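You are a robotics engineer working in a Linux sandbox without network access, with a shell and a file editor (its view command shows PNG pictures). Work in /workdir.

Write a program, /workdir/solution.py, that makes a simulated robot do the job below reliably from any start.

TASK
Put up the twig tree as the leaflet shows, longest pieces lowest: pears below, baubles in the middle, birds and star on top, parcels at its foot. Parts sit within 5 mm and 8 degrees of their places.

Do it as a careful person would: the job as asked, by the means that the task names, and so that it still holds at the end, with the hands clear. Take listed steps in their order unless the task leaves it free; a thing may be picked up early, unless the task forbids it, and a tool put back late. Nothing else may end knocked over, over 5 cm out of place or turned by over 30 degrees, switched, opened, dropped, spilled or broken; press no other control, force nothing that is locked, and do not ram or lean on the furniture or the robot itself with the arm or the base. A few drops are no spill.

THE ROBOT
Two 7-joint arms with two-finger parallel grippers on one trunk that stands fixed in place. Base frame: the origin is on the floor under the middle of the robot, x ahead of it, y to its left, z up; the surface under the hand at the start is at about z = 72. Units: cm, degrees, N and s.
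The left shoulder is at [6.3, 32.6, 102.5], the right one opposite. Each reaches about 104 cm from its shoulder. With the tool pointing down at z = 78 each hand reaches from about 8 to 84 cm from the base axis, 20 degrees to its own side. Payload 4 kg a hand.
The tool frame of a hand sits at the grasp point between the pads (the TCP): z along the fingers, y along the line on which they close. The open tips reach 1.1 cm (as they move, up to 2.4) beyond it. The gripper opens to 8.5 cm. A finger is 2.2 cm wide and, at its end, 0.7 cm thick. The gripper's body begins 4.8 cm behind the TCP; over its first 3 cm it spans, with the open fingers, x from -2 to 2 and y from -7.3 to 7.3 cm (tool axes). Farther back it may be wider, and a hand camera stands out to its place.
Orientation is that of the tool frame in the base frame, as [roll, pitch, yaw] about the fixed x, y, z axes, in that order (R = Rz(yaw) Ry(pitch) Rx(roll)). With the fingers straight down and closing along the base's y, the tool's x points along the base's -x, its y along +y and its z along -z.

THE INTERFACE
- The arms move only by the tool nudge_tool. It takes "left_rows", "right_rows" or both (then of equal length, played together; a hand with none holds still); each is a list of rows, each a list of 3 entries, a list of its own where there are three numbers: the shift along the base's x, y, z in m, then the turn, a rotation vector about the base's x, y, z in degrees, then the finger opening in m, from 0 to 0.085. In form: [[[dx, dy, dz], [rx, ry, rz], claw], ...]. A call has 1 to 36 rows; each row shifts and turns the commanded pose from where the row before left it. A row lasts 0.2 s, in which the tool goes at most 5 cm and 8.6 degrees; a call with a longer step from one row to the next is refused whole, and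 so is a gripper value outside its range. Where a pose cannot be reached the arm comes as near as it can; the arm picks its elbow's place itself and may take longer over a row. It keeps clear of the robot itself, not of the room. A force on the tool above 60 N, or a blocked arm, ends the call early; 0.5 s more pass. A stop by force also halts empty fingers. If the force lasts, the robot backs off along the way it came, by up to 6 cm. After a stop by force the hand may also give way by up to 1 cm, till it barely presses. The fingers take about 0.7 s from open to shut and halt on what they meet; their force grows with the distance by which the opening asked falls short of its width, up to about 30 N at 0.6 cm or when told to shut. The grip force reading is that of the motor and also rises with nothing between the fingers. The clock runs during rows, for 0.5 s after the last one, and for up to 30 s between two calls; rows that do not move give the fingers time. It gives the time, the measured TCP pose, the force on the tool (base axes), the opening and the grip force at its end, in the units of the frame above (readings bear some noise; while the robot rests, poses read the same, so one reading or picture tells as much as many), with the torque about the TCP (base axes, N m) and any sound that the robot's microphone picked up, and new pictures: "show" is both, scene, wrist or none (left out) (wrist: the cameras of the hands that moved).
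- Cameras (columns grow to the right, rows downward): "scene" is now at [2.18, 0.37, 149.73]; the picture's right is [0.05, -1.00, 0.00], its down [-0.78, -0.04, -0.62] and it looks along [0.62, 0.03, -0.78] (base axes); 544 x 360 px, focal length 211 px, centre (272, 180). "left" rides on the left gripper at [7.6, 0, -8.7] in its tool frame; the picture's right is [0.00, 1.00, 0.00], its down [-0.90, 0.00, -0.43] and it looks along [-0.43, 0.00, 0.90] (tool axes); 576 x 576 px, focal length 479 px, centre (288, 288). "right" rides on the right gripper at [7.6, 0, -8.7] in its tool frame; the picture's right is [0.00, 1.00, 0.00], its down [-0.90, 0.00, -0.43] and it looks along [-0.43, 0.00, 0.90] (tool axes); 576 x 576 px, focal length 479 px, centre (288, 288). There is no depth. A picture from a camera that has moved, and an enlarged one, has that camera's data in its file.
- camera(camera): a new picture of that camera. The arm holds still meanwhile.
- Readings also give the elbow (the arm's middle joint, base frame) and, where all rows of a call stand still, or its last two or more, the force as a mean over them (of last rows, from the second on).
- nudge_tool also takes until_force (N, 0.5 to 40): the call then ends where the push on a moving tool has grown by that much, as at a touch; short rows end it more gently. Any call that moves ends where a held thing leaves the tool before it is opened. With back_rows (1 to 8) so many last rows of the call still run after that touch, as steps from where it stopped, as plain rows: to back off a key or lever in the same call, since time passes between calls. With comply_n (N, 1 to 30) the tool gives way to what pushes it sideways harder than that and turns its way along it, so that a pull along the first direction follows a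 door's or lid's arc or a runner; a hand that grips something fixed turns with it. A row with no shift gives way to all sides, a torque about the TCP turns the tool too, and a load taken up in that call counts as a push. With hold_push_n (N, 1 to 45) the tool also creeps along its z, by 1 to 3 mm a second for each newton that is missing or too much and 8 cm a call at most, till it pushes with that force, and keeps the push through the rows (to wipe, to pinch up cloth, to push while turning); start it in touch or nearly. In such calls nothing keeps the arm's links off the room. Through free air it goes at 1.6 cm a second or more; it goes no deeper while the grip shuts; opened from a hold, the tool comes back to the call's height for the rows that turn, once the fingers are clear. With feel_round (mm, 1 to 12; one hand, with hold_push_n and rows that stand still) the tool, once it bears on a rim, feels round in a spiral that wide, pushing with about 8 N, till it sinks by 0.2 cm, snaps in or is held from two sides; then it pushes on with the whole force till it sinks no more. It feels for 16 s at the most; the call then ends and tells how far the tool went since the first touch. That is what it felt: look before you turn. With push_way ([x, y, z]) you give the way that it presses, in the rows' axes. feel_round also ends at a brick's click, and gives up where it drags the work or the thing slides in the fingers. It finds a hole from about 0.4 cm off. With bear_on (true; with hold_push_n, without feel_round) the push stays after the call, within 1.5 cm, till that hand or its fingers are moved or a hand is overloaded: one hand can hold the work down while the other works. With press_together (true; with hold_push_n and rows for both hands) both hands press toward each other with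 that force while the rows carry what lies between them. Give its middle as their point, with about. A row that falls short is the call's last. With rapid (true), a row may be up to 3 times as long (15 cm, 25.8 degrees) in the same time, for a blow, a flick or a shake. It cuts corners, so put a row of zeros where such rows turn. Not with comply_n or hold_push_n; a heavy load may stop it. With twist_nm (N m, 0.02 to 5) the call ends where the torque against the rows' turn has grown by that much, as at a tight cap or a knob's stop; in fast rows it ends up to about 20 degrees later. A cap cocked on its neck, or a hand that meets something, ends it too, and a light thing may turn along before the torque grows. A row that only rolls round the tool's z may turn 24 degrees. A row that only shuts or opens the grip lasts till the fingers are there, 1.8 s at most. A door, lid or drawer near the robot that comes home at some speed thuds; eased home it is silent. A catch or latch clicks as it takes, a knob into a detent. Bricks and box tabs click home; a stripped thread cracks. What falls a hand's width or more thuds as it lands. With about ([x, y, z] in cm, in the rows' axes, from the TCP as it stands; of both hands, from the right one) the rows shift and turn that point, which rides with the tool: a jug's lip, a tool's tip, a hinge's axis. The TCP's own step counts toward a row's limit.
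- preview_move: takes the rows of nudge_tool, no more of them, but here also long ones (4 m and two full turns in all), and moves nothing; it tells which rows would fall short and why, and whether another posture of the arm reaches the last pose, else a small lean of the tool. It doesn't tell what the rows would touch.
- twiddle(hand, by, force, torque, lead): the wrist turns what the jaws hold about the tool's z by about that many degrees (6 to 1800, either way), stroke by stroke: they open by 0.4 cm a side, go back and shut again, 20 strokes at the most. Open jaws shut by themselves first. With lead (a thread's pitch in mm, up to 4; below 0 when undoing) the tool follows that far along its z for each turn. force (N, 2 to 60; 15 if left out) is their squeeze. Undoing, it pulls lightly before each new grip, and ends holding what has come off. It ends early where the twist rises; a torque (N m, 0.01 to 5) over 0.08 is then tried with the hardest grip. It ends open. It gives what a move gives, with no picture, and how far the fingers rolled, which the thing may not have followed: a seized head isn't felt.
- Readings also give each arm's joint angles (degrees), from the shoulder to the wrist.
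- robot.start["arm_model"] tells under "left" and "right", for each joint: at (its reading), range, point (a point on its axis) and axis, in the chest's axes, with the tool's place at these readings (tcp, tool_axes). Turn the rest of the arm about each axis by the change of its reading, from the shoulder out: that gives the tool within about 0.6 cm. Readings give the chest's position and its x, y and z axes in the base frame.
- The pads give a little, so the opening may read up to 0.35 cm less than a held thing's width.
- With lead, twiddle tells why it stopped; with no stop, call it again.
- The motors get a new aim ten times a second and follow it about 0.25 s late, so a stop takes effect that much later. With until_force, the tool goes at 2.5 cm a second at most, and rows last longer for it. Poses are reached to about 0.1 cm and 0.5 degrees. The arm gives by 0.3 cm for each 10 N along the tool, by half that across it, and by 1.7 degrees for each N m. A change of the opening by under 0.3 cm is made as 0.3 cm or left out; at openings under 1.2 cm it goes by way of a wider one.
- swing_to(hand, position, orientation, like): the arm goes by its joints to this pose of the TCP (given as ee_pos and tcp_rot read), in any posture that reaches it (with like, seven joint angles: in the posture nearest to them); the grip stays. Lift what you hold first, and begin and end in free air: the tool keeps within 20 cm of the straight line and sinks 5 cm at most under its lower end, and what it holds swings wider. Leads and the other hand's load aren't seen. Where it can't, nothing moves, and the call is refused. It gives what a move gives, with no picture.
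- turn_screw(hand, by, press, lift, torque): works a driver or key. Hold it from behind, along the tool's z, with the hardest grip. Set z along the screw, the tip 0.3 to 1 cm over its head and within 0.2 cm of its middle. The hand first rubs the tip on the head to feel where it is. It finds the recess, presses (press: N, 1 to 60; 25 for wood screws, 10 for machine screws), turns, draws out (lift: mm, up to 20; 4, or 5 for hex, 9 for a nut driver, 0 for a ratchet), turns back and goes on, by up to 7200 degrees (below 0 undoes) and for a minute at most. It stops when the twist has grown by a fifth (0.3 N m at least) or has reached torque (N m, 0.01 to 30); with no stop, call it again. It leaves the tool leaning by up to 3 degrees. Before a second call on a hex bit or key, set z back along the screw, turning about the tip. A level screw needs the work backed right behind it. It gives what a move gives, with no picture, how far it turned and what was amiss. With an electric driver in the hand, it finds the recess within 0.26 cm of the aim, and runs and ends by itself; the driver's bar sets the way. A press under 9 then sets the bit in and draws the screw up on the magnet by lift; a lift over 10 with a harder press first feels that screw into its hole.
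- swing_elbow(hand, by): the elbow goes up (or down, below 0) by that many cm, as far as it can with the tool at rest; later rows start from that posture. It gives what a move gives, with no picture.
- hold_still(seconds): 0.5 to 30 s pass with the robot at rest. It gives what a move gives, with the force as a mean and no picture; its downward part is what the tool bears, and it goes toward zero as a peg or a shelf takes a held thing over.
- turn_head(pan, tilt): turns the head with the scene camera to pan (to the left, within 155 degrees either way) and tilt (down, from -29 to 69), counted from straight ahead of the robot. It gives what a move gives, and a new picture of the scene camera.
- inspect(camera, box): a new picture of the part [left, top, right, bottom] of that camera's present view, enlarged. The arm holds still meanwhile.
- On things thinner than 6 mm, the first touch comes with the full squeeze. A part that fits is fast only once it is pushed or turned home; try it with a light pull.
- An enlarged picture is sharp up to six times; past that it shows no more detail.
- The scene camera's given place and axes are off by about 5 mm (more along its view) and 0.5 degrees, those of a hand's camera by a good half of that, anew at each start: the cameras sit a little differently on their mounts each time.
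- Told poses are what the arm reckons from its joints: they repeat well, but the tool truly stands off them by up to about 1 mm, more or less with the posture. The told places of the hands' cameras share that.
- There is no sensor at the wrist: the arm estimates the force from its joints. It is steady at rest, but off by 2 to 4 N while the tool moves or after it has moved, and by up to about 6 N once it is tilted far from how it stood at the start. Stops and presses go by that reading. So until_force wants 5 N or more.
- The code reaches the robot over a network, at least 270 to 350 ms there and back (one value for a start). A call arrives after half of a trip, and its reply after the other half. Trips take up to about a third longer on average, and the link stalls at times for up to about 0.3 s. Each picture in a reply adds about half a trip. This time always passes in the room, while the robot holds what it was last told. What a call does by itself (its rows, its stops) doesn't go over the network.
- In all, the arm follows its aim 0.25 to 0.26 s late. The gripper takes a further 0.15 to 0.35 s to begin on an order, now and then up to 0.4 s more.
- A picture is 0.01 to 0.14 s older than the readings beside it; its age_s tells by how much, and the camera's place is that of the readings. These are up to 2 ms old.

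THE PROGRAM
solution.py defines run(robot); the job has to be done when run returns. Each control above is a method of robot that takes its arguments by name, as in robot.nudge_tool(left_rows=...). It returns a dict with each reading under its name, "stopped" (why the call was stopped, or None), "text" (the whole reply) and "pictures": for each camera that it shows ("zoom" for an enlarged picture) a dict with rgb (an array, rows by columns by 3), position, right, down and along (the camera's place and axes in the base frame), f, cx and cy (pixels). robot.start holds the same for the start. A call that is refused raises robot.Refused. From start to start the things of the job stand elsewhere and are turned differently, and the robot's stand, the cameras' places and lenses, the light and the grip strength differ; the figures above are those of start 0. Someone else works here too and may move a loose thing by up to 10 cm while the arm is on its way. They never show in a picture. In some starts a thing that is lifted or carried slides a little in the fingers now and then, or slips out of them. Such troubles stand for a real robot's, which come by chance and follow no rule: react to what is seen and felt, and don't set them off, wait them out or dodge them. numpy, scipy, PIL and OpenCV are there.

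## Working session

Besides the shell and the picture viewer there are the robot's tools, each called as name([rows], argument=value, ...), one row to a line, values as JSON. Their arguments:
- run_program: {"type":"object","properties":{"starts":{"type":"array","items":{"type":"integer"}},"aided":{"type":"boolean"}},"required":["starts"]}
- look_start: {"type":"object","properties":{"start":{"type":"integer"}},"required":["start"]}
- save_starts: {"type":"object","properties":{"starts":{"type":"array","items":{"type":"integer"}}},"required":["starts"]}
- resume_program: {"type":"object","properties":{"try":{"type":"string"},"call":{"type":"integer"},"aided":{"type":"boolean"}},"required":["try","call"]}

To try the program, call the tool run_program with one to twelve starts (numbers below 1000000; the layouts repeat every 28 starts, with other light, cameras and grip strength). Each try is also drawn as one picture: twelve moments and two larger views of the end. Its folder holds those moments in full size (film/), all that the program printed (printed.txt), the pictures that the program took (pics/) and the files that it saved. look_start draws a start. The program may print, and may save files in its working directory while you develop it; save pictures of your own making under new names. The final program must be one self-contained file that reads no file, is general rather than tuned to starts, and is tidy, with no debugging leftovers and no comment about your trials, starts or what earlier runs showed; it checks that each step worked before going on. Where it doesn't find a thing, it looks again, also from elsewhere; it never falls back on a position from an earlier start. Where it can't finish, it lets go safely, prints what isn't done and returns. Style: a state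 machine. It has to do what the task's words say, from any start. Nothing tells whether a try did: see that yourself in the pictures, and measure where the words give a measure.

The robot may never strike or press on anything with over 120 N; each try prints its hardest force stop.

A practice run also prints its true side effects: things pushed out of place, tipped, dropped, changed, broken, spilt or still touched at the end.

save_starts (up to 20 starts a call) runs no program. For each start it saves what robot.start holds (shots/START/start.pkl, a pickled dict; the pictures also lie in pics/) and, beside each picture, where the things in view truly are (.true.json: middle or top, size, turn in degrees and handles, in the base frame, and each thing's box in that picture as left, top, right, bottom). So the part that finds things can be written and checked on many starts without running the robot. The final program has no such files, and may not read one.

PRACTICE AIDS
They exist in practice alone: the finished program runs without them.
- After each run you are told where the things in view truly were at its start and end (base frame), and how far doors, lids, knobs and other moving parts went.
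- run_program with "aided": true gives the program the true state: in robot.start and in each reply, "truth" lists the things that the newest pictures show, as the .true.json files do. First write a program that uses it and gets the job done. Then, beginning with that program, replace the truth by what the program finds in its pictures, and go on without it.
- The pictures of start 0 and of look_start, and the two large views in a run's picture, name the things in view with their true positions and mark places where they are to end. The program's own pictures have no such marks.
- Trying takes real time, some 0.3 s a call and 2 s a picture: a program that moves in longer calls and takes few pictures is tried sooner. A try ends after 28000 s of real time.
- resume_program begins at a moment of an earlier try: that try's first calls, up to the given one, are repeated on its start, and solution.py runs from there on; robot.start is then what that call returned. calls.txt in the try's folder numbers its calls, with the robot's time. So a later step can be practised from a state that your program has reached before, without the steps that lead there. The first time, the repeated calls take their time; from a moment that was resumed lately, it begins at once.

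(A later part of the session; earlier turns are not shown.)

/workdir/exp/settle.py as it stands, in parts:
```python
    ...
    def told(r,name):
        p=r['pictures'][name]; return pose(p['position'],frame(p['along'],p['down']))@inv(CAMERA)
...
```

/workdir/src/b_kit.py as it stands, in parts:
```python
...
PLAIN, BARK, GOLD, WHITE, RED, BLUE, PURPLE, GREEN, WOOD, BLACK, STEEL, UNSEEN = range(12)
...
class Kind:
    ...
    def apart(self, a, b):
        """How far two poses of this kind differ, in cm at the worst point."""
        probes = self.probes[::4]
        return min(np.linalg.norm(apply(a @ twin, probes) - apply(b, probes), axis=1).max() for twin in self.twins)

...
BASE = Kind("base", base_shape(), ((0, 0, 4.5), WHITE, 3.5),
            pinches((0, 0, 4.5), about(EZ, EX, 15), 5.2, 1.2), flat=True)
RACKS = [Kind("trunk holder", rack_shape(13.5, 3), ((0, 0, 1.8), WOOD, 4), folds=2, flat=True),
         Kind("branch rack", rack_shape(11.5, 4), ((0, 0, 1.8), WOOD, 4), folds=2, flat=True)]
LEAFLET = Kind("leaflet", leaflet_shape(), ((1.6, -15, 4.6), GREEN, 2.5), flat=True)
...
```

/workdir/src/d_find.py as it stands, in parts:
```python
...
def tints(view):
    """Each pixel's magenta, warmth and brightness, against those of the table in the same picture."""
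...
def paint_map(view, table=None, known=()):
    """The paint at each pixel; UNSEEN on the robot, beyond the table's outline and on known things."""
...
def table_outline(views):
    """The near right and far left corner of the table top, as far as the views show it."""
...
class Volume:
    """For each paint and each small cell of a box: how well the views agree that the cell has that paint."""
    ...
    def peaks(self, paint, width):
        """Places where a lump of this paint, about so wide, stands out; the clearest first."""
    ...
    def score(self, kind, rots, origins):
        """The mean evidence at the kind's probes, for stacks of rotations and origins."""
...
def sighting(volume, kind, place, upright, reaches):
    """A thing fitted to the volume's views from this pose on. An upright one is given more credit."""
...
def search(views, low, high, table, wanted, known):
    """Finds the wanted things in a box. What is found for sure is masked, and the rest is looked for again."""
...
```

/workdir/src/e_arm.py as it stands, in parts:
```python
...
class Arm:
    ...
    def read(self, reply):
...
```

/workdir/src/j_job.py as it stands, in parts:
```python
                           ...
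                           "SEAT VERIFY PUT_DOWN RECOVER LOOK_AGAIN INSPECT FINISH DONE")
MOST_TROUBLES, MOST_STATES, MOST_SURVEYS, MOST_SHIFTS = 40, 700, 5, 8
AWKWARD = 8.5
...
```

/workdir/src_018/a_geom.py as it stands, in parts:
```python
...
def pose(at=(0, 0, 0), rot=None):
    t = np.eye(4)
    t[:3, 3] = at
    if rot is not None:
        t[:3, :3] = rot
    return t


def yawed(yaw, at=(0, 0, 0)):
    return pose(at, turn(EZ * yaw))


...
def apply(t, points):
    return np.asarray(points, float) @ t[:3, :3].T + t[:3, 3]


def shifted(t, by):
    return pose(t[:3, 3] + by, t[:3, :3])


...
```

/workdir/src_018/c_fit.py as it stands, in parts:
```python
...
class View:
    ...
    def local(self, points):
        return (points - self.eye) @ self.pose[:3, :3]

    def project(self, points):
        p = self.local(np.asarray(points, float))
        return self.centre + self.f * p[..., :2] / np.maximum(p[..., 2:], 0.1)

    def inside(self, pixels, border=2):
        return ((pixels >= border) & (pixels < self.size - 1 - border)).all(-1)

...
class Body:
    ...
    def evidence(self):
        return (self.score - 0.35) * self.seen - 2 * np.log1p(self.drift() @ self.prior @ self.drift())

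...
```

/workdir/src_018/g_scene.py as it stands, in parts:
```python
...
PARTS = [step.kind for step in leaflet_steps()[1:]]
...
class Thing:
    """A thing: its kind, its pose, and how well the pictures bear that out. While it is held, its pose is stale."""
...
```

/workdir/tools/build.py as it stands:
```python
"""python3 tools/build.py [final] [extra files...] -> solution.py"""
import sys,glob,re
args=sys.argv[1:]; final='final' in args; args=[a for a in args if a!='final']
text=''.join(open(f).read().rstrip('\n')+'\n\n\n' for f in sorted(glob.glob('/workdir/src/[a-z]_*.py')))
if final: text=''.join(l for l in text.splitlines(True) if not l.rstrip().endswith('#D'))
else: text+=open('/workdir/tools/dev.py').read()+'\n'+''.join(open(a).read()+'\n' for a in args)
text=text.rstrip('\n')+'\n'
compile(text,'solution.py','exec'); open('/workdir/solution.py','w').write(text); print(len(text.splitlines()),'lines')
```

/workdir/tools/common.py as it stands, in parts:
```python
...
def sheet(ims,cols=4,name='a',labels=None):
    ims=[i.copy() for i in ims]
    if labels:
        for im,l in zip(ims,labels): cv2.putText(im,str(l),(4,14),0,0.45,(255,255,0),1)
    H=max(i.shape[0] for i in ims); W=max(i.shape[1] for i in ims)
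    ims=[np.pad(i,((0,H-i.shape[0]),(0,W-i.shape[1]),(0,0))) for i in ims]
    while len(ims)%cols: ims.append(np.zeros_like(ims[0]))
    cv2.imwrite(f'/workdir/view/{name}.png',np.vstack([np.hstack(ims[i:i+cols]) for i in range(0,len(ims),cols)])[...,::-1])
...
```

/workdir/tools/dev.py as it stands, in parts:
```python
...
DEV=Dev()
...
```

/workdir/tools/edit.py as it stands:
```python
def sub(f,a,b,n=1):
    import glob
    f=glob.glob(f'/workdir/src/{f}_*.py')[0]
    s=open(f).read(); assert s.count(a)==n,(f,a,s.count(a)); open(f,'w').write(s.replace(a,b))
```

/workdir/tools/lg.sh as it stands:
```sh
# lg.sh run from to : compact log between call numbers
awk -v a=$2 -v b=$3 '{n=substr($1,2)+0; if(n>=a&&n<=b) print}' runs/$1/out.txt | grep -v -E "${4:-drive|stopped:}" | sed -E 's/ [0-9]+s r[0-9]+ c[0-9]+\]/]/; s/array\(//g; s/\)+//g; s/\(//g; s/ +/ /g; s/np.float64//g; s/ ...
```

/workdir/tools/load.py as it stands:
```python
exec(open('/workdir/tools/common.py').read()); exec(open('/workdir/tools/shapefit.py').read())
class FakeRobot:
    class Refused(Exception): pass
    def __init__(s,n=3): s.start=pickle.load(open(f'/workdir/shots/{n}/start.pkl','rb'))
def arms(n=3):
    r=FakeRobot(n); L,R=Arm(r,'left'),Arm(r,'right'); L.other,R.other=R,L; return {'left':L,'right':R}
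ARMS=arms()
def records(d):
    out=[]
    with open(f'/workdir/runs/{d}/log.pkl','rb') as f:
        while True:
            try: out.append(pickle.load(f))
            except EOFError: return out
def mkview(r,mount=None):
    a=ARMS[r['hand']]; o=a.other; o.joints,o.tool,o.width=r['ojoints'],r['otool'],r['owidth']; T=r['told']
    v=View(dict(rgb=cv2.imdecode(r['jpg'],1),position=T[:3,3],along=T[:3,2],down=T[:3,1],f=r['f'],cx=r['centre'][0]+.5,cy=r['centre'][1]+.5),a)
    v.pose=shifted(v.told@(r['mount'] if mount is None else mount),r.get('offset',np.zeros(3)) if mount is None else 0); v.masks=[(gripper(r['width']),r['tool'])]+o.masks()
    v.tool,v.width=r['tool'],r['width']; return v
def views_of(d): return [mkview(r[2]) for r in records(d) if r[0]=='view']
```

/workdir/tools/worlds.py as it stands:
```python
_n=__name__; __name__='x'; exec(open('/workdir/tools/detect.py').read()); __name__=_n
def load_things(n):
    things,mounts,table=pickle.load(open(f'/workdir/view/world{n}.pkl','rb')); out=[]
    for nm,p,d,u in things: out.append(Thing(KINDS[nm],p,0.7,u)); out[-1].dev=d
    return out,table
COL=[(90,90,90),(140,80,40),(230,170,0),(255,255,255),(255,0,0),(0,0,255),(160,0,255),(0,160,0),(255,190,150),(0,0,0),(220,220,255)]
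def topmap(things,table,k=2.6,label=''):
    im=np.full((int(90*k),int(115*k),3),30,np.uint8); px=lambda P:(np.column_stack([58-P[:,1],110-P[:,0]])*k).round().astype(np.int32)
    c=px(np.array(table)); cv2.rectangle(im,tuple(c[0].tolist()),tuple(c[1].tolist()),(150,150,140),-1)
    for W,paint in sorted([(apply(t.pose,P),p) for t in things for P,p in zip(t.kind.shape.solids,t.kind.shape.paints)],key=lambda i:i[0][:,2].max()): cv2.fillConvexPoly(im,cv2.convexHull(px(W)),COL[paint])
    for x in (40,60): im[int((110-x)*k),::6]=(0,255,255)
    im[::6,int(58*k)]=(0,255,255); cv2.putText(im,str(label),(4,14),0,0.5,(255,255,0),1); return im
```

```bash
cd /workdir && bash tools/lg.sh 022_start60 88 104 "xxx" | cut -c1-260; echo; grep "found" runs/022_start70/out.txt | sed 's/np.float64//g; s/array//g' | cut -c1-1500; cat src/d_find.py
```

```text
[88] drive right 9 0.04413906503703486, 0.06699324480779036 [22.4 59.7 -56.6 65.5 72.5 76.4 41. ] 49
[90] drive right 5 0.07995458875161027, 0.35070889953510875 [7. 69.5 -70.3 39.8 51. 83.3 66.2] 67
[91] sight right [0.78 0.91 0.78 0.85 0.92] [-0.19 0.06 -0.07 0.24 0.38 -0.12] [67.49 5.46 72.01] 0.9557420015335083
[91] offsets [[-0.01, 0.21, 0.1 ], [0.01, -0.21, -0.01]] [-87.17059086182866, -86.66008768752597]
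[91] loc 0.1s | base v10:0.77/459 v22:0.80/431 v5:0.89/444 v4:0.83/428 [-.11 .01 -.02 0.0 0.2 0.3]
[91] found ['branch rack', 0.9, [67.39, 24.2, 72.06], 'trunk holder', 0.75, [55.98, -10.93, 72.04]] of 2
[91] found ['leaflet', 0.47, [85.22, -0.88, 72.07]] of 1
[91] found ['bauble', 1.03, [69.69, -19.52, 72. ], 'bauble', 1.01, [71.35, -30.79, 72. ], 'pear', 0.94, [77.5, -17.46, 72. ], 'bird', 0.93, [74.23, -42.61, 72.01], 'bird', 0.93, [52.87, -19.81, 72.03], 'pear', 0.9, [55.55, -37.26,
[91] == CHOOSE 
[91] == MAKE_ROOM 
[91] site [55.5 3.37 71.98] [67.5 5.37 71.98]
[91] == PICK_UP 
[91] pick long branch [50.9 3.03 73.7 ] 0.4 left 1.3 2.7 [0.44 -0. -0.9 ]
[92] drive left 15 0.11670809970094354, 0.21533170058869397 [11.4 51.1 -57.8 112.3 87.1 60.2 -117.9] 43
[93] loc 0.0s | long branch v36:0.66/131 [.08 .18 .12 -0.1 1.1 -0.5]
[95] grip left long branch 1.3 1.33 [0. -1.8 1.2]
[96] == CARRY 
[96] == PUT_DOWN 
[97] loc 0.0s | long branch v37:0.79/58 [-.11 .03 .01 0.2 0.2 -0.1]
[98] drive left 20 0.05623910345668104, 0.460881671818912 [-50.2 83.8 -89.8 90. 57.8 98.9 108.7] 87
[100] stopped: left stopped in row 10 left hand: FORCE; the commanded pose now lies on the row's line, as far along as the tool got [0.2 0.7 4.1]
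[103] loc 0.0s | long branch v38:0.66/130 [.10 .13 .01 0.8 -0.1 0.4]
[103] == CHOOSE 
[103] == MAKE_ROOM 
[103] site [55.5 3.37 71.98] [67.5 5.37 71.98]
[103] == PICK_UP 
[103] pick star [63.31 -5.94 73.03] 2.2 left 1.2 2.5999999999999996 [0.36 -0.17 -0.92]

[90 180s r208 c13] found [('branch rack', (0.86), ([68.61, 32.09, 72.16])), ('trunk holder', (0.8), ([ 67.91, -10.78,  72.01]))] of 2
[90 180s r217 c17] found [('leaflet', (0.47), ([85.23,  5.02, 71.98]))] of 1
[90 180s r307 c45] found [('bauble', (1.0), ([ 72.89, -25.49,  72.01])), ('bird', (0.97), ([ 54.01, -29.02,  72.02])), ('bauble', (0.97), ([ 87.  , -32.  ,  71.99])), ('pear', (0.93), ([ 83.19, -20.09,  72.01])), ('pear', (0.9), ([ 71.68, -33.59,  72.02])), ('bird', (0.88), ([ 70.25, -17.85,  72.03])), ('short trunk piece', (0.88), ([ 64.2 , -10.65,  74.23])), ('star', (0.87), ([ 82.85, -12.63,  73.59])), ('long trunk piece', (0.87), ([ 71.6 , -10.9 ,  74.21])), ('red parcel', (0.84), ([ 59.32, -34.29,  72.03])), ('purple parcel', (0.82), ([ 64.37, -25.47,  72.02])), ('medium trunk piece', (0.79), ([ 45.29, -10.51,  73.59])), ('medium branch', (0.73), ([85.68, 40.66, 72.66])), ('short branch', (0.73), ([64.31, 43.52, 72.7 ])), ('short branch', (0.69), ([57.3 , -1.52, 72.82])), ('medium branch', (0.68), ([75.86, 23.43, 73.78])), ('long branch', (0.67), ([42.99, 23.06, 73.62])), ('long branch', (0.65), ([58.59, 17.25, 73.6 ]))] of 19
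[147 310s r431 c54] found [] of 1
[264 566s r813 c132] found [] of 1
[323 674s r901 c139] found [] of 1
[381 779s r991 c147] found [('white parcel', (0.78), ([ 45.17, -19.88,  72.06]))] of 1
# ---------------------------------------------------------------------------
# Finding things: paints in the pictures, their evidence in space, and a search for each kind's pose.
# ---------------------------------------------------------------------------

PLAUSIBLE, LIKELY, SURE = 0.2, 0.35, 0.45  # Merits of a sighting.
SPAN = 67  # The survey covers the table so far to either side.
TABLE_TINT = np.array([-0.1, 0.24])
# Paint, weight, then the mean and the spread of (magenta, warmth, brightness), taken against the table's.
PALETTE = [
    (PLAIN, 20, -0.005, 0.015, 0.0, 0.018, 0.03, 0.1), (PLAIN, 8, 0.02, -0.04, 0.1, 0.016, 0.032, 0.12),
    (PLAIN, 6, 0.01, 0.0, -0.3, 0.021, 0.042, 0.2), (PLAIN, 0.5, -0.01, 0.1, -0.8, 0.03, 0.08, 0.4),
    (BARK, 1.4, 0.13, -0.02, -0.3, 0.028, 0.07, 0.25), (BARK, 0.8, 0.12, 0.13, -1.0, 0.04, 0.1, 0.35),
    (GOLD, 0.3, -0.25, 0.23, 0.45, 0.09, 0.16, 0.2), (GOLD, 0.4, -0.41, 0.7, -0.28, 0.11, 0.17, 0.3),
    (GOLD, 0.4, -0.88, 1.4, -0.72, 0.2, 0.25, 0.3),
    (WHITE, 1, 0.06, -0.23, 0.6, 0.035, 0.04, 0.2), (WHITE, 1, 0.0, -0.14, -0.03, 0.045, 0.045, 0.22),
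    (RED, 0.3, 1.3, 0.9, -0.63, 0.25, 0.2, 0.35), (RED, 0.3, 0.85, 0.44, 0.06, 0.2, 0.15, 0.25),
    (BLUE, 0.2, 0.01, -0.88, 0.36, 0.08, 0.2, 0.2), (BLUE, 0.3, 0.03, -1.37, -0.69, 0.1, 0.28, 0.4),
    (PURPLE, 0.3, 1.0, -0.6, -0.2, 0.2, 0.1, 0.5),
    (GREEN, 2, -0.52, -0.19, -0.15, 0.09, 0.05, 0.2), (GREEN, 0.3, -0.4, -0.15, -0.7, 0.15, 0.08, 0.4),
    (WOOD, 2, -0.035, 0.2, 0.4, 0.025, 0.055, 0.13), (WOOD, 0.4, -0.13, 0.04, 0.44, 0.05, 0.07, 0.09),
    (WOOD, 0.5, -0.06, 0.36, -0.23, 0.03, 0.08, 0.3), (BLACK, 1, 0.07, -0.33, -0.5, 0.04, 0.05, 0.35),
]
TINT_LOW, TINT_STEP, TINT_CELLS = np.array([-1.3, -1.9, -2.2]), np.array([0.015, 0.03, 0.08]), (190, 124, 42)


@functools.cache
def paint_table():
    """The likeliest paint for each cell of the tint space."""
    axes = np.ix_(*[low + step * (np.arange(n) + 0.5) for low, step, n in zip(TINT_LOW, TINT_STEP, TINT_CELLS)])
    best, table = np.zeros(TINT_CELLS), np.zeros(TINT_CELLS, np.uint8)
    for paint, weight, *numbers in PALETTE:
        far = sum(((axis - mean) / spread) ** 2 for axis, mean, spread in zip(axes, numbers, numbers[3:]))
        odds = weight / np.prod(numbers[3:]) * (1 + far / 10) ** -6.5
        table[odds > best] = paint
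        best = np.maximum(best, odds)
    return table


def tints(view):
    """Each pixel's magenta, warmth and brightness, against those of the table in the same picture."""
    logs = np.log(cv2.GaussianBlur(view.rgb.astype(np.float32), (0, 0), 0.8) + 4)
    tint = cv2.transform(logs, np.array([[1, -2, 1], [1, 0, -1], [1 / 3, 1 / 3, 1 / 3]], np.float32))
    sample = tint[::6, ::6].reshape(-1, 3)
    sample = sample[(np.abs(sample[:, :2] - TABLE_TINT) < [0.14, 0.15]).all(1)]
    return tint - (np.median(sample, axis=0) if len(sample) > 200 else np.r_[TABLE_TINT, 4.8]).astype(np.float32)


def silhouette(view, solids, margin):
    """The pixels that these (shape, pose) cover, and so many more around them."""
    covered = np.zeros(view.rgb.shape[:2], np.uint8)
    for shape, place in solids:
        for points in (apply(place, solid) for solid in shape.solids):
            if view.local(points)[:, 2].min() > 1:
                loop = cv2.convexHull(view.project(points).astype(np.int32))
                cv2.fillConvexPoly(covered, loop, 1)
                cv2.polylines(covered, [loop], True, 1, 2 * margin + 1)
    return covered > 0


def paint_map(view, table=None, known=()):
    """The paint at each pixel; UNSEEN on the robot, beyond the table's outline and on known things."""
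    cells = np.clip((tints(view) - TINT_LOW) / TINT_STEP, 0, np.subtract(TINT_CELLS, 1)).astype(np.intp)
    paints = paint_table()[cells[..., 0], cells[..., 1], cells[..., 2]]
    paints[silhouette(view, view.masks, 4)] = UNSEEN
    racks = [(shape, place) for shape, place in known if WOOD in shape.paints]
    if racks:
        paints[(paints == WOOD) & ~silhouette(view, racks, 3)] = GOLD
    for shape, place in known:
        covered = silhouette(view, [(shape, place)], 2)
        if covered.any():
            paints[covered & np.isin(paints, list({WHITE, *shape.paints} - {PLAIN, WOOD}))] = UNSEEN
    if table is not None:
        coarse = np.stack(np.meshgrid(*[np.arange(2, n, 4) for n in view.size]), -1)
        beyond = table_margin(table, view.on_level(coarse, TABLE)) < 0
        paints[beyond.repeat(4, 0).repeat(4, 1)[:view.size[1], :view.size[0]]] = UNSEEN
    return paints


def tally(views, maps, corner, step, nx, ny):
    """How many views show each paint at each cell of a level grid."""
    counts = np.zeros((UNSEEN, ny * nx), np.float32)
    for view, paints in zip(views, maps):
        lens = np.array([[view.f, 0, view.centre[0]], [0, view.f, view.centre[1]], [0, 0, 1]])
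        warp = lens @ np.column_stack([view.pose[0, :3] * step, view.pose[1, :3] * step, view.local(corner)])
        layer = cv2.warpPerspective(paints, warp, (nx, ny), flags=cv2.INTER_NEAREST | cv2.WARP_INVERSE_MAP,
                                    borderValue=UNSEEN).ravel()
        seen = np.flatnonzero(layer != UNSEEN)
        counts[layer[seen], seen] += 1
    return counts.reshape(UNSEEN, ny, nx)


def table_outline(views):
    """The near right and far left corner of the table top, as far as the views show it."""
    def extent(lines):
        return np.median([np.flatnonzero(line)[[0, -1]] for line in lines if line.any()], axis=0).astype(int)

    corner = np.array([0, -SPAN, TABLE])
    counts = tally(views, [paint_map(view) for view in views], corner, 0.5, 260, 4 * SPAN)
    labels, count = ndimage.label(ndimage.binary_opening(counts[PLAIN] > 0.5 * counts.sum(0), np.ones((5, 5))))
    if not count:
        raise Trouble("the table is not to be seen")
    top = labels == 1 + np.bincount(labels.ravel())[1:].argmax()
    near, far = extent(top)
    return corner[:2] + 0.5 * np.column_stack([(near, far), extent(top.T[near:far])])


def table_margin(table, points):
    """How far inside the table's outline these points are."""
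    return np.minimum(points[..., :2] - table[0], table[1] - points[..., :2]).min(-1)


class Volume:
    """For each paint and each small cell of a box: how well the views agree that the cell has that paint."""

    STEP = 0.3

    def __init__(self, views, low, high, table, known=()):
        self.views, self.low, self.known = list(views), np.asarray(low, float), list(known)
        nx, ny, nz = self.cells = np.ceil((high - self.low) / self.STEP).astype(int)
        self.evidence = np.zeros((UNSEEN, nz, ny, nx), np.int8)
        self._peaks = {}
        maps = [paint_map(view, table, [thing.solid for thing in known]) for view in views]
        for k in range(nz):
            corner = self.low + k * self.STEP * EZ
            counts = tally(views, maps, corner, self.STEP, nx, ny)
            seen = counts.sum(0)
            votes = 0.8 * counts + 0.2 * seen - 1.2 * counts[PLAIN]
            votes[STEEL] = 0.7 * counts[WHITE] + 0.3 * seen
            if corner[2] > TABLE + 2.4:
                votes[BARK] -= 1.2 * counts[WOOD]
            self.evidence[:, k] = 100 * votes / (seen + 0.3)

    def peaks(self, paint, width):
        """Places where a lump of this paint, about so wide, stands out; the clearest first."""
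        if (paint, width) not in self._peaks:
            size = (int(width / self.STEP) | 1,) * 2
            smooth = np.array([cv2.blur(layer.astype(np.int16), size) for layer in self.evidence[paint]])
            smooth = (smooth[:-2] + smooth[1:-1] + smooth[2:]) // 3
            cells = np.argwhere(smooth > 25)
            cells = cells[np.argsort(-smooth[tuple(cells.T)])]
            places, found = self.low + self.STEP * (cells[:, ::-1] + EZ), []
            while len(places) and len(found) < 150:
                found.append(places[0])
                places = places[(((places - places[0]) * [1, 1, 0.5]) ** 2).sum(1) > max(width, 1.2) ** 2]
            found = np.reshape(found, (-1, 3))
            for shape, place in (thing.solid for thing in self.known):
                found = found[shape.heights(apply(inv(place), found)) > 0.2]
            self._peaks[paint, width] = found
        return self._peaks[paint, width]

    def score(self, kind, rots, origins):
        """The mean evidence at the kind's probes, for stacks of rotations and origins."""
        spots = np.reshape(rots, (-1, 3)).astype(np.float32) @ (kind.probes.T / self.STEP)
        spots = spots.reshape(*rots.shape[:-1], -1)
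        spots += ((origins - self.low) / self.STEP + 0.5)[..., None].astype(np.float32)
        sunk = np.maximum(TABLE - self.low[2] - self.STEP * (spots[..., 2, :].min(-1) - 0.5), 0)
        index = kind.probe_paints.astype(np.int32)
        for k in (2, 1, 0):
            index = index * int(self.cells[k]) + spots[..., k, :].clip(0, self.cells[k] - 1).astype(np.int32)
        return self.evidence.take(index).mean(-1) / 100 - 0.3 * sunk

    def guesses(self, kind, count, level=None):
        """Rough poses for things of this kind, the likeliest first; upright ones if a level is given."""
        rng, upright = np.random.default_rng(0), level is not None
        anchor, paint, width = kind.anchor
        tried = np.array([turn(EZ * yaw) for yaw in range(0, 360, 6)])
        if not upright:
            tried = all_turns(3000 if kind.shape.radius > 3 else 300)
        rots, origins = [], []
        for place in self.peaks(paint, width)[:20 * count]:
            at = place - tried @ anchor
            if upright:
                at[:, 2] = level
            best = np.argsort(-self.score(kind, tried, at))[:5]
            rots, origins = rots + list(tried[best]), origins + list(at[best])
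        if not rots:
            return []
        rots, origins = np.array(rots), np.array(origins)
        freedom = np.array([1, 1, 0, 0, 0, 1] if upright else [1] * 6) * np.repeat([1, 1.5 / kind.shape.radius], 3)
        for size in np.geomspace(0.5 * max(width, 1.0), 0.08, 10):
            steps = rng.normal(size=(32, 6)) * freedom * size * (np.arange(32) > 0)[:, None]
            new_rots = Rotation.from_rotvec(steps[:, 3:]).as_matrix() @ rots[:, None]
            new_origins = (origins + rots @ kind.shape.centre)[:, None] + steps[:, :3] - new_rots @ kind.shape.centre
            scores = self.score(kind, new_rots, new_origins)
            rows = np.argsort(-scores.max(1))[:max(20 * count, int(0.8 * len(rots)))]
            pick = rows, scores[rows].argmax(1)
            rots, origins, scores = new_rots[pick], new_origins[pick], scores[pick]
        guesses = []
        for place, score in zip(map(pose, origins, rots), scores):
            rivals = [other for other in guesses
                      if np.linalg.norm(apply(place, anchor) - apply(other, anchor)) < 2 * width + 1]
            if score > 0.15 and len(rivals) < 3 - upright and all(kind.apart(place, other) > 1.5 for other in rivals):
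                guesses.append(place)
        return guesses[:count]


@functools.cache
def all_turns(count):
    return Rotation.random(count, random_state=0).as_matrix()


def best_views(views, shape, place, count):
    """The views that show most of a shape at this pose, at the largest size."""
    points = apply(place, shape.points[::max(1, len(shape.points) // 24)])
    shown = []
    for view in views:
        inside = view.inside(view.project(points))
        share = (inside & ~view.hidden(points)).mean() if inside.any() else 0
        shown.append(share ** 2 * view.scale(points.mean(0)))
    return [views[k] for k in np.argsort(shown)[::-1][:count] if shown[k] > 0.1 * max(shown)]


def sighting(volume, kind, place, upright, reaches):
    """A thing fitted to the volume's views from this pose on. An upright one is given more credit."""
    body = Body(kind.shape, place, best_views(volume.views, kind.shape, place, 5), UPRIGHT if upright else FREE)
    fit([body], reaches, [thing.solid for thing in volume.known])
    colour = volume.score(kind, body.pose[:3, :3], body.pose[:3, 3])
    sunk = max(TABLE - 0.2 - apply(body.pose, kind.shape.firm_points)[:, 2].min(), 0)
    thing = Thing(kind, body.pose, (body.score + 0.08 * upright - sunk) * np.sqrt(max(colour, 0)), upright)
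    thing.dev = (body.score, colour)  #D
    return thing


def jolted(kind, place, upright, rng):
    """The pose, moved and turned a little at random; now and then also rolled about the thing's length."""
    step = rng.normal(size=6) * ([1, 1, 0, 0, 0, 1] if upright else 1) * np.repeat([0.25, 12], 3)
    middle = kind.probes.mean(0)
    length = np.linalg.svd(kind.probes - middle)[2][0]
    roll = rng.uniform(-180, 180) if not upright and rng.random() < 0.5 else 0
    return shifted(place @ pose(middle, turn(roll * length)) @ pose(rot=turn(step[3:])) @ pose(-middle), step[:3])


def find(volume, wanted):
    """Things of the wanted kinds (a kind may be listed twice), the best founded first; some may be missing."""
    def chosen():
        missing, found = list(wanted), []
        for thing in sorted(seen, key=lambda thing: -thing.merit):
            if thing.kind in missing and thing.merit > PLAUSIBLE and not any(map(thing.overlaps, volume.known + found)):
                missing.remove(thing.kind)
                found.append(thing)
        return found

    seen, rng = [], np.random.default_rng(0)
    for kind in dict.fromkeys(wanted):
        standing = TABLE - kind.shape.points[:, 2].min()
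        reaches = (1.5, 0.8, 0.4, 0.2) if kind.flat else (0.8, 0.5, 0.3, 0.15)
        for level in (standing,) if kind.flat else (standing, RACK_TOP, None):
            guesses = volume.guesses(kind, (2 if level else 4) * wanted.count(kind) + 2, level)
            seen += [sighting(volume, kind, place, bool(level), reaches) for place in guesses]
    for thing in chosen():
        for k in range(0 if thing.merit > 0.7 else 3 if thing.merit > 0.55 else 18):
            upright = thing.upright and (thing.kind.flat or k % 3 == 0)
            place = jolted(thing.kind, thing.pose, upright, rng)
            seen.append(sighting(volume, thing.kind, place, upright, (0.8, 0.5, 0.3, 0.15)))
            thing = max(thing, seen[-1], key=lambda thing: thing.merit)
    DEV.seen = seen  #D
    return chosen()


def search(views, low, high, table, wanted, known):
    """Finds the wanted things in a box. What is found for sure is masked, and the rest is looked for again."""
    found, missing = [], list(wanted)
    while missing:
        more = find(Volume(views, low, high, table, known + found), missing)
        sure = [thing for thing in more if thing.merit > SURE]
        if not sure:
            return found + more
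        found += sure
        for thing in sure:
            missing.remove(thing.kind)
    return found


@functools.cache
def tumbles(kind):
    """Turns about its anchor that cover all the ways in which a thing may lie."""
    kept, anchor = [], kind.anchor[0]
    for rot in [*Rotation.create_group("O").as_matrix(), *all_turns(1500)]:
        if all(gap(kind.like(pose(rot=rot), other), other)[1] > (30 if kind.folds else 13) for other in kept):
            kept.append(pose(rot=rot))
    return pose(anchor) @ np.array(kept) @ pose(-anchor)


def find_turn(thing, views, others):
    """Fits a small part anew from turns all round, for views that show it large. It likely rests on the table."""
    def credit(body):
        off_table = abs(apply(body.pose, shape.points)[:, 2].min() - TABLE)
        return (body.score - 0.55) * body.seen - 200 * min(off_table, 0.3) + 15 * (body in upright)

    shape, anchor = thing.kind.shape, thing.kind.anchor[0]
    upright = [Body(shape, yawed(yaw, apply(thing.pose, anchor) - anchor), views, (2, 2, 2, 0.2, 0.2, 30))
               for yaw in range(0, 360, 30)]
    bodies = upright + [Body(shape, place, views, pivot=anchor) for place in thing.pose @ tumbles(thing.kind)]
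    for reaches, kept in (((0.6, 0.35, 0.2), 24), ((0.3, 0.15, 0.08), 1)):
        for body in bodies:
            fit([body], reaches, others)
        bodies = sorted(bodies, key=credit)[-kept:]
    return Thing(thing.kind, bodies[0].pose, bodies[0].score, angle(bodies[0].pose[:3, 2], EZ) < 2)
```

```bash
cd /workdir && cat > exp/w1.py <<'E'
exec(open('/workdir/tools/load.py').read())
DEV.on=False
d='022_start70'; P=np.array([45.15,-19.85,73.2])
R=[r for r in records(d) if r[0]=='view']
later={h:[r for r in R if r[2]['hand']==h][-1][2] for h in ('left','right')}
COL=np.array([(128,110,90),(90,50,30),(255,200,0),(255,255,255),(255,0,0),(0,0,255),(160,0,200),(0,160,0),(230,170,110),(0,0,0),(150,150,150),(0,255,255)],np.uint8)
ims=[];lab=[]
for r in R:
    if r[2]['call']>66: break
    v=mkview(r[2]); l=later[r[2]['hand']]; v.pose=shifted(v.told@l['mount'],l['offset'])
    p=v.project(P)
    if v.inside(p,20) and v.local(P)[2]>5:
        m=paint_map(v); x,y=p.astype(int); t=tints(v)
        print(r[1],p.round(),'tint',t[y-3:y+4,x-3:x+4].mean((0,1)), np.bincount(m[y-12:y+12,x-12:x+12].ravel(),minlength=12))
        for im in (v.rgb,COL[m]):
            ims.append(cv2.resize(cv2.getRectSubPix(im,(120,120),(float(x),float(y))),(240,240),interpolation=cv2.INTER_NEAREST)); lab.append(r[1])
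sheet(ims,6,labels=lab)
E
python3 exp/w1.py
```

```text
15 [386. 285.] tint [-0.032 -0.038  0.489] [137   0  92 198   0   0   0   0 149   0   0   0]
16 [166. 285.] tint [-0.057 -0.036  0.499] [127   0 101 197   0   0   0   0 151   0   0   0]
17 [147. 134.] tint [-0.311  0.47  -0.054] [ 63   0 299 132   0   0   0   0  82   0   0   0]
18 [401. 134.] tint [-0.295  0.415  0.06 ] [ 62   0 283 128   0   0   0   0 103   0   0   0]
```

View /workdir/view/a.png

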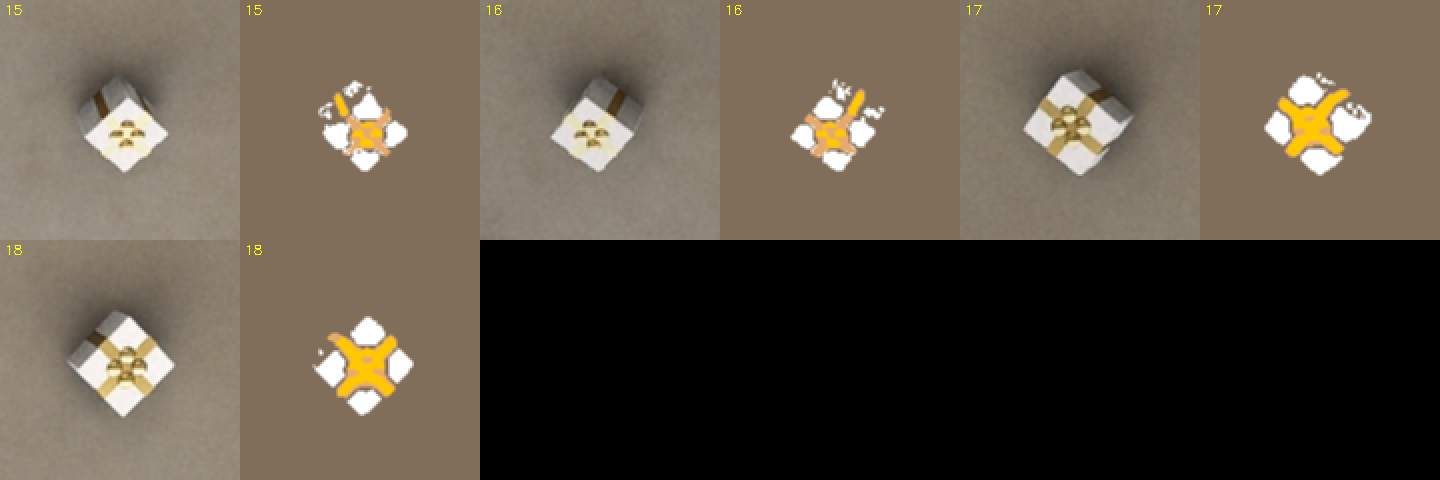

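```bash
cd /workdir && cat > exp/w2.py <<'E'
exec(open('/workdir/tools/load.py').read())
DEV.on=False
K={k.name:k for k in set(PARTS+RACKS+[BASE,LEAFLET])}
d='022_start70'; P=np.array([45.15,-19.85,73.2])
Rs=records(d); R=[r for r in Rs if r[0]=='view']
later={h:[r for r in R if r[2]['hand']==h][-1][2] for h in ('left','right')}
vs=[]
for r in R:
    if 8<r[2]['call']<=66:
        v=mkview(r[2]); l=later[r[2]['hand']]; v.pose=shifted(v.told@l['mount'],l['offset']); vs.append(v)
table=table_outline(vs); print(table)
rec=[r[2] for r in Rs if r[0]=='locate' and r[1]==147][0]
known=[Thing(K[n],p) for n,p in rec['others']]+[Thing(BASE,rec['out'][0][0])]
vol=Volume(vs,(*table[0],72.15),(*table[1],82),table,known)
pk=vol.peaks(WHITE,2); print(len(pk)); print([ (i,p) for i,p in enumerate(pk) if np.linalg.norm(p[:2]-P[:2])<3]); print(pk[:60:3])
c=((P-vol.low)/.3).round().astype(int)
for dz in (-2,0,2,4): print(dz,vol.evidence[WHITE][c[2]+dz,c[1]-3:c[1]+4,c[0]-3:c[0]+4].mean())
T=yawed(48,(*P[:2],72)); print(vol.score(K['white parcel'],T[:3,:3],T[:3,3]), sighting(vol,K['white parcel'],T,True,(0.8,.5,.3,.15)).dev)
E
python3 exp/w2.py; for r in runs/02[12]_* runs/01[78]_*; do grep -h -o "'white parcel', np.float64([0-9.]*)" $r/out.txt | head -1 | grep -o "0\.[0-9]*" | tr '\n' ' '; done; echo; for r in runs/02[12]_* runs/01[78]_*; do echo -n "$(grep -c '== SURVEY' $r/out.txt) "; done
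```

```text
[[ 25.5 -55. ]
 [105.   66.5]]
0
[]
[]
-2 17.551020408163264
0 23.285714285714285
2 23.6734693877551
4 21.816326530612244
0.5435714285714286 (0.8583149313926697, np.float64(0.5035714285714286))
0.69 0.86 0.65 0.56 0.72 0.75 0.72 0.46 0.7 0.65 0.77 0.77 0.7 0.79 0.72 0.76 0.8 0.78 0.8 0.85 0.75 0.71 0.85 0.7 0.76 0.8 
1 1 1 1 1 1 1 1 1 1 1 1 1 1 1 1 1 5 1 1 1 1 1 1 1 1 
```

```bash
cd /workdir && cat > exp/w3.py <<'E'
exec(open('/workdir/tools/load.py').read())
import re,collections
DEV.on=False
K={k.name:k for k in set(PARTS+RACKS+[BASE,LEAFLET])}
def survey(d):
    Rs=records(d); R=[r for r in Rs if r[0]=='view']
    later={h:[r for r in R if r[2]['hand']==h][-1][2] for h in ('left','right')}
    locs=[r for r in Rs if r[0]=='locate']
    vs=[]
    for r in R:
        if 8<r[2]['call']<=locs[0][1] and len(vs)<24:
            v=mkview(r[2]); l=later[r[2]['hand']]; v.pose=shifted(v.told@l['mount'],l['offset']); vs.append(v)
    rec=locs[1][2]
    things=[Thing(K[n],p) for n,p in rec['others']]+[Thing(K[b[0]],b[1]) for b in rec['bodies']]
    return vs,things
if __name__=='__main__':
  S=collections.defaultdict(list)
  for d in sys.argv[1:]:
    vs,things=survey(d); table=table_outline(vs)
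    known=[t for t in things if t.kind.flat]
    vol=Volume(vs,(*table[0],72.15),(*table[1],82),table,known)
    for t in things:
        if t.kind.flat: continue
        a,paint,width=t.kind.anchor; size=(int(width/.3)|1,)*2
        c=((apply(t.pose,a)-vol.low)/.3).round().astype(int)
        E=vol.evidence[paint][:,max(c[1]-15,0):c[1]+16,max(c[0]-15,0):c[0]+16]
        sm=np.array([cv2.blur(l.astype(np.int16),size) for l in E]); sm=(sm[:-2]+sm[1:-1]+sm[2:])//3
        S[t.kind.name].append((int(sm[max(c[2]-4,0):c[2]+3,12:19,12:19].max()),int(100*vol.score(t.kind,t.pose[:3,:3],t.pose[:3,3]))))
  for k,v in S.items(): print(k,'peak',sorted(x[0] for x in v)[:9],'score',sorted(x[1] for x in v)[:6])
E
timeout 570 python3 exp/w3.py $(cd runs; ls -d 02[12]_* 01[78]_*)
```

```text
bauble peak [72, 90, 90, 90, 90, 91, 91, 91, 91] score [70, 84, 85, 87, 87, 87]
bird peak [91, 91, 93, 93, 93, 93, 93, 93, 93] score [81, 81, 82, 82, 83, 83]
red parcel peak [51, 51, 56, 57, 57, 58, 59, 59, 59] score [48, 70, 70, 73, 73, 74]
pear peak [92, 93, 93, 93, 93, 93, 93, 93, 93] score [78, 79, 83, 83, 84, 84]
star peak [75, 83, 86, 88, 88, 89, 89, 89, 90] score [70, 72, 75, 76, 76, 76]
short trunk piece peak [94, 94, 94, 94, 94, 94, 94, 94, 95] score [72, 73, 75, 77, 77, 77]
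long trunk piece peak [93, 94, 94, 94, 94, 94, 95, 95, 95] score [68, 69, 70, 73, 73, 73]
medium trunk piece peak [86, 90, 90, 91, 91, 91, 91, 91, 92] score [66, 70, 72, 73, 73, 74]
purple parcel peak [47, 48, 52, 53, 56, 57, 57, 57, 58] score [51, 61, 64, 64, 65, 67]
white parcel peak [27, 38, 38, 39, 40, 40, 41, 41, 41] score [23, 35, 57, 59, 61, 61]
short branch peak [54, 75, 76, 81, 82, 82, 83, 83, 83] score [53, 57, 65, 68, 68, 68]
medium branch peak [57, 68, 75, 76, 76, 78, 79, 80, 81] score [47, 57, 57, 61, 66, 66]
long branch peak [44, 59, 81, 84, 86, 86, 87, 88, 89] score [62, 62, 64, 65, 65, 66]
```

```bash
cd /workdir && cat > exp/w4.py <<'E'
exec(open('/workdir/exp/w3.py').read().split("if __name__")[0])
COL=np.array([(128,110,90),(90,50,30),(255,200,0),(255,255,255),(255,0,0),(0,0,255),(160,0,200),(0,160,0),(230,170,110),(0,0,0),(150,150,150),(0,255,255)],np.uint8)
ims=[];lab=[]
for d in sys.argv[1:]:
    vs,things=survey(d); t=[t for t in things if t.kind.name=='white parcel']
    if not t: continue
    t=t[0]; P=t.centre; table=table_outline(vs)
    vol=Volume(vs,(*(P[:2]-6),72.15),(*(P[:2]+6),82),table,[t for t in things if t.kind.flat])
    s=vol.score(t.kind,t.pose[:3,:3],t.pose[:3,3])
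    if s>0.6: continue
    print(d,P,s)
    n=0
    for v in vs:
        p=v.project(P)
        if v.inside(p,5) and v.local(P)[2]>5 and n<6:
            n+=1; m=paint_map(v); x,y=p.astype(int)
            ims.append(np.vstack([cv2.resize(cv2.getRectSubPix(im,(100,100),(float(x),float(y))),(200,200),interpolation=cv2.INTER_NEAREST) for im in (v.rgb,COL[m])])); lab.append(d[-7:])
    while len(ims)%6: ims.append(np.zeros_like(ims[-1])); lab.append('')
sheet(ims,6,labels=lab)
E
timeout 570 python3 exp/w4.py $(cd runs; ls -d 02[12]_* 01[78]_*)
```

```text
017_start11 [ 40.631 -18.258  73.339] 0.5696428571428571
017_start24 [ 37.554 -29.026  73.339] 0.5917857142857144
018_start46 [ 45.411 -50.049  73.339] 0.5828571428571429
021_start51 [ 45.37  -29.052  73.341] 0.5932142857142857
021_start54 [ 58.85  -33.804  73.34 ] 0.5853571428571428
022_start56 [ 48.62  -27.934  73.341] 0.5721428571428572
022_start57 [ 48.106 -41.64   73.338] 0.24785714285714286
022_start59 [ 68.344 -53.096  73.34 ] 0.325
022_start62 [ 41.475 -33.994  73.34 ] 0.5485714285714285
022_start66 [ 50.134 -19.483  73.339] 0.5060714285714285
```

View /workdir/view/a.png

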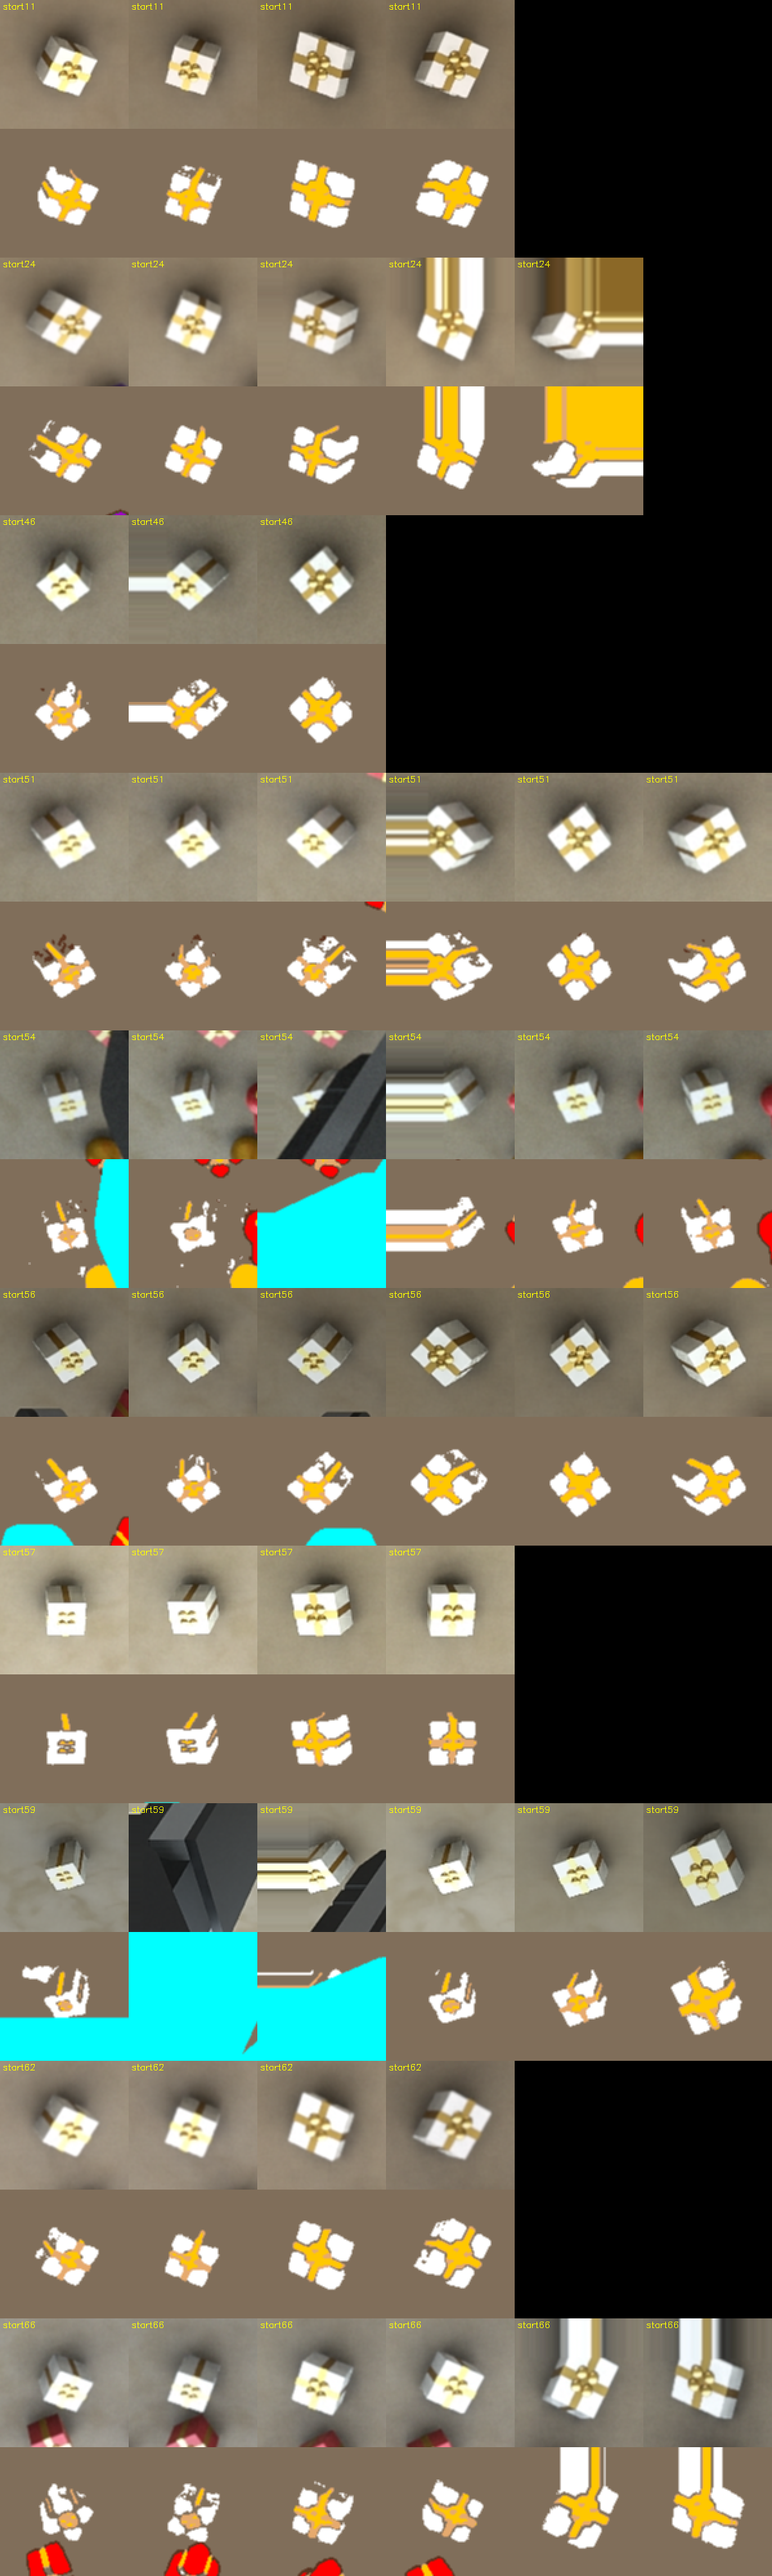

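```bash
cd /workdir && python3 - <<'E'
exec(open('tools/edit.py').read())
sub('d','''            votes[STEEL] = 0.7''','''            votes[WHITE] += 0.7 * counts[PLAIN]  # In the shade, white has the tint of the table.
            votes[STEEL] = 0.7''')
sub('d','smooth > 25','smooth > 20')
E
timeout 570 python3 exp/w3.py $(cd runs; ls -d 02[12]_* 01[78]_*) | grep white
cat > exp/w5.py <<'E'
exec(open('/workdir/exp/w3.py').read().split("if __name__")[0])
import time
for d in sys.argv[1:]:
    vs,things=survey(d); table=table_outline(vs); t0=time.process_time()
    known=[t for t in things if t.kind.flat]
    found=search(vs,(*table[0],72.15),(*table[1],82),table,PARTS,known)
    bad=[(t.kind.name,round(t.merit,2)) for t in found if min([t.kind.apart(t.pose,o.pose) for o in things if o.kind is t.kind],default=9)>0.7]
    wp=[t for t in DEV.seen if t.kind.name=='white parcel']
    print(d,len(found),'min',[(t.kind.name,round(float(t.merit),2)) for t in sorted(found,key=lambda t:t.merit)[:2]],'white',[round(float(t.merit),2) for t in found if t.kind.name=='white parcel'],'differ',bad,'%.0fs'%(time.process_time()-t0),flush=True)
E
(python3 exp/w5.py 022_start70 022_start57 022_start59 022_start66 > /tmp/a.txt &  python3 exp/w5.py 021_start54 022_start62 018_start46 022_start60 > /tmp/b.txt; wait; cat /tmp/a.txt /tmp/b.txt)
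```

```text
white parcel peak [39, 44, 44, 44, 45, 45, 46, 46, 46] score [36, 49, 64, 66, 67, 68]
022_start70 19 min [('long branch', 0.66), ('long branch', 0.68)] white [0.72] differ [('white parcel', np.float64(0.72))] 26s
022_start57 19 min [('white parcel', 0.5), ('long branch', 0.6)] white [0.5] differ [('purple parcel', np.float64(0.67))] 27s
022_start59 19 min [('medium branch', 0.54), ('short branch', 0.56)] white [0.72] differ [] 27s
022_start66 19 min [('long branch', 0.56), ('medium branch', 0.62)] white [0.76] differ [] 27s
021_start54 19 min [('long branch', 0.53), ('medium branch', 0.56)] white [0.74] differ [] 29s
022_start62 19 min [('medium branch', 0.43), ('short branch', 0.46)] white [0.69] differ [] 45s
018_start46 19 min [('medium branch', 0.57), ('short branch', 0.62)] white [0.82] differ [] 27s
022_start60 19 min [('long branch', 0.48), ('long branch', 0.51)] white [0.79] differ [] 32s
```

```bash
cd /workdir && python3 - <<'E'
exec(open('tools/edit.py').read())
sub('j','40, 700, 5, 8','40, 700, 8, 8')
E
python3 tools/build.py && timeout 500 python3 tools/fake.py 3 2>&1 | tail -3
```

```text
2827 lines
3 39s [47. -8.] [47. -8.] put 0 ho 3 swing4 elbow43 rows2459 cal5 insp44 The tree is up.
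```

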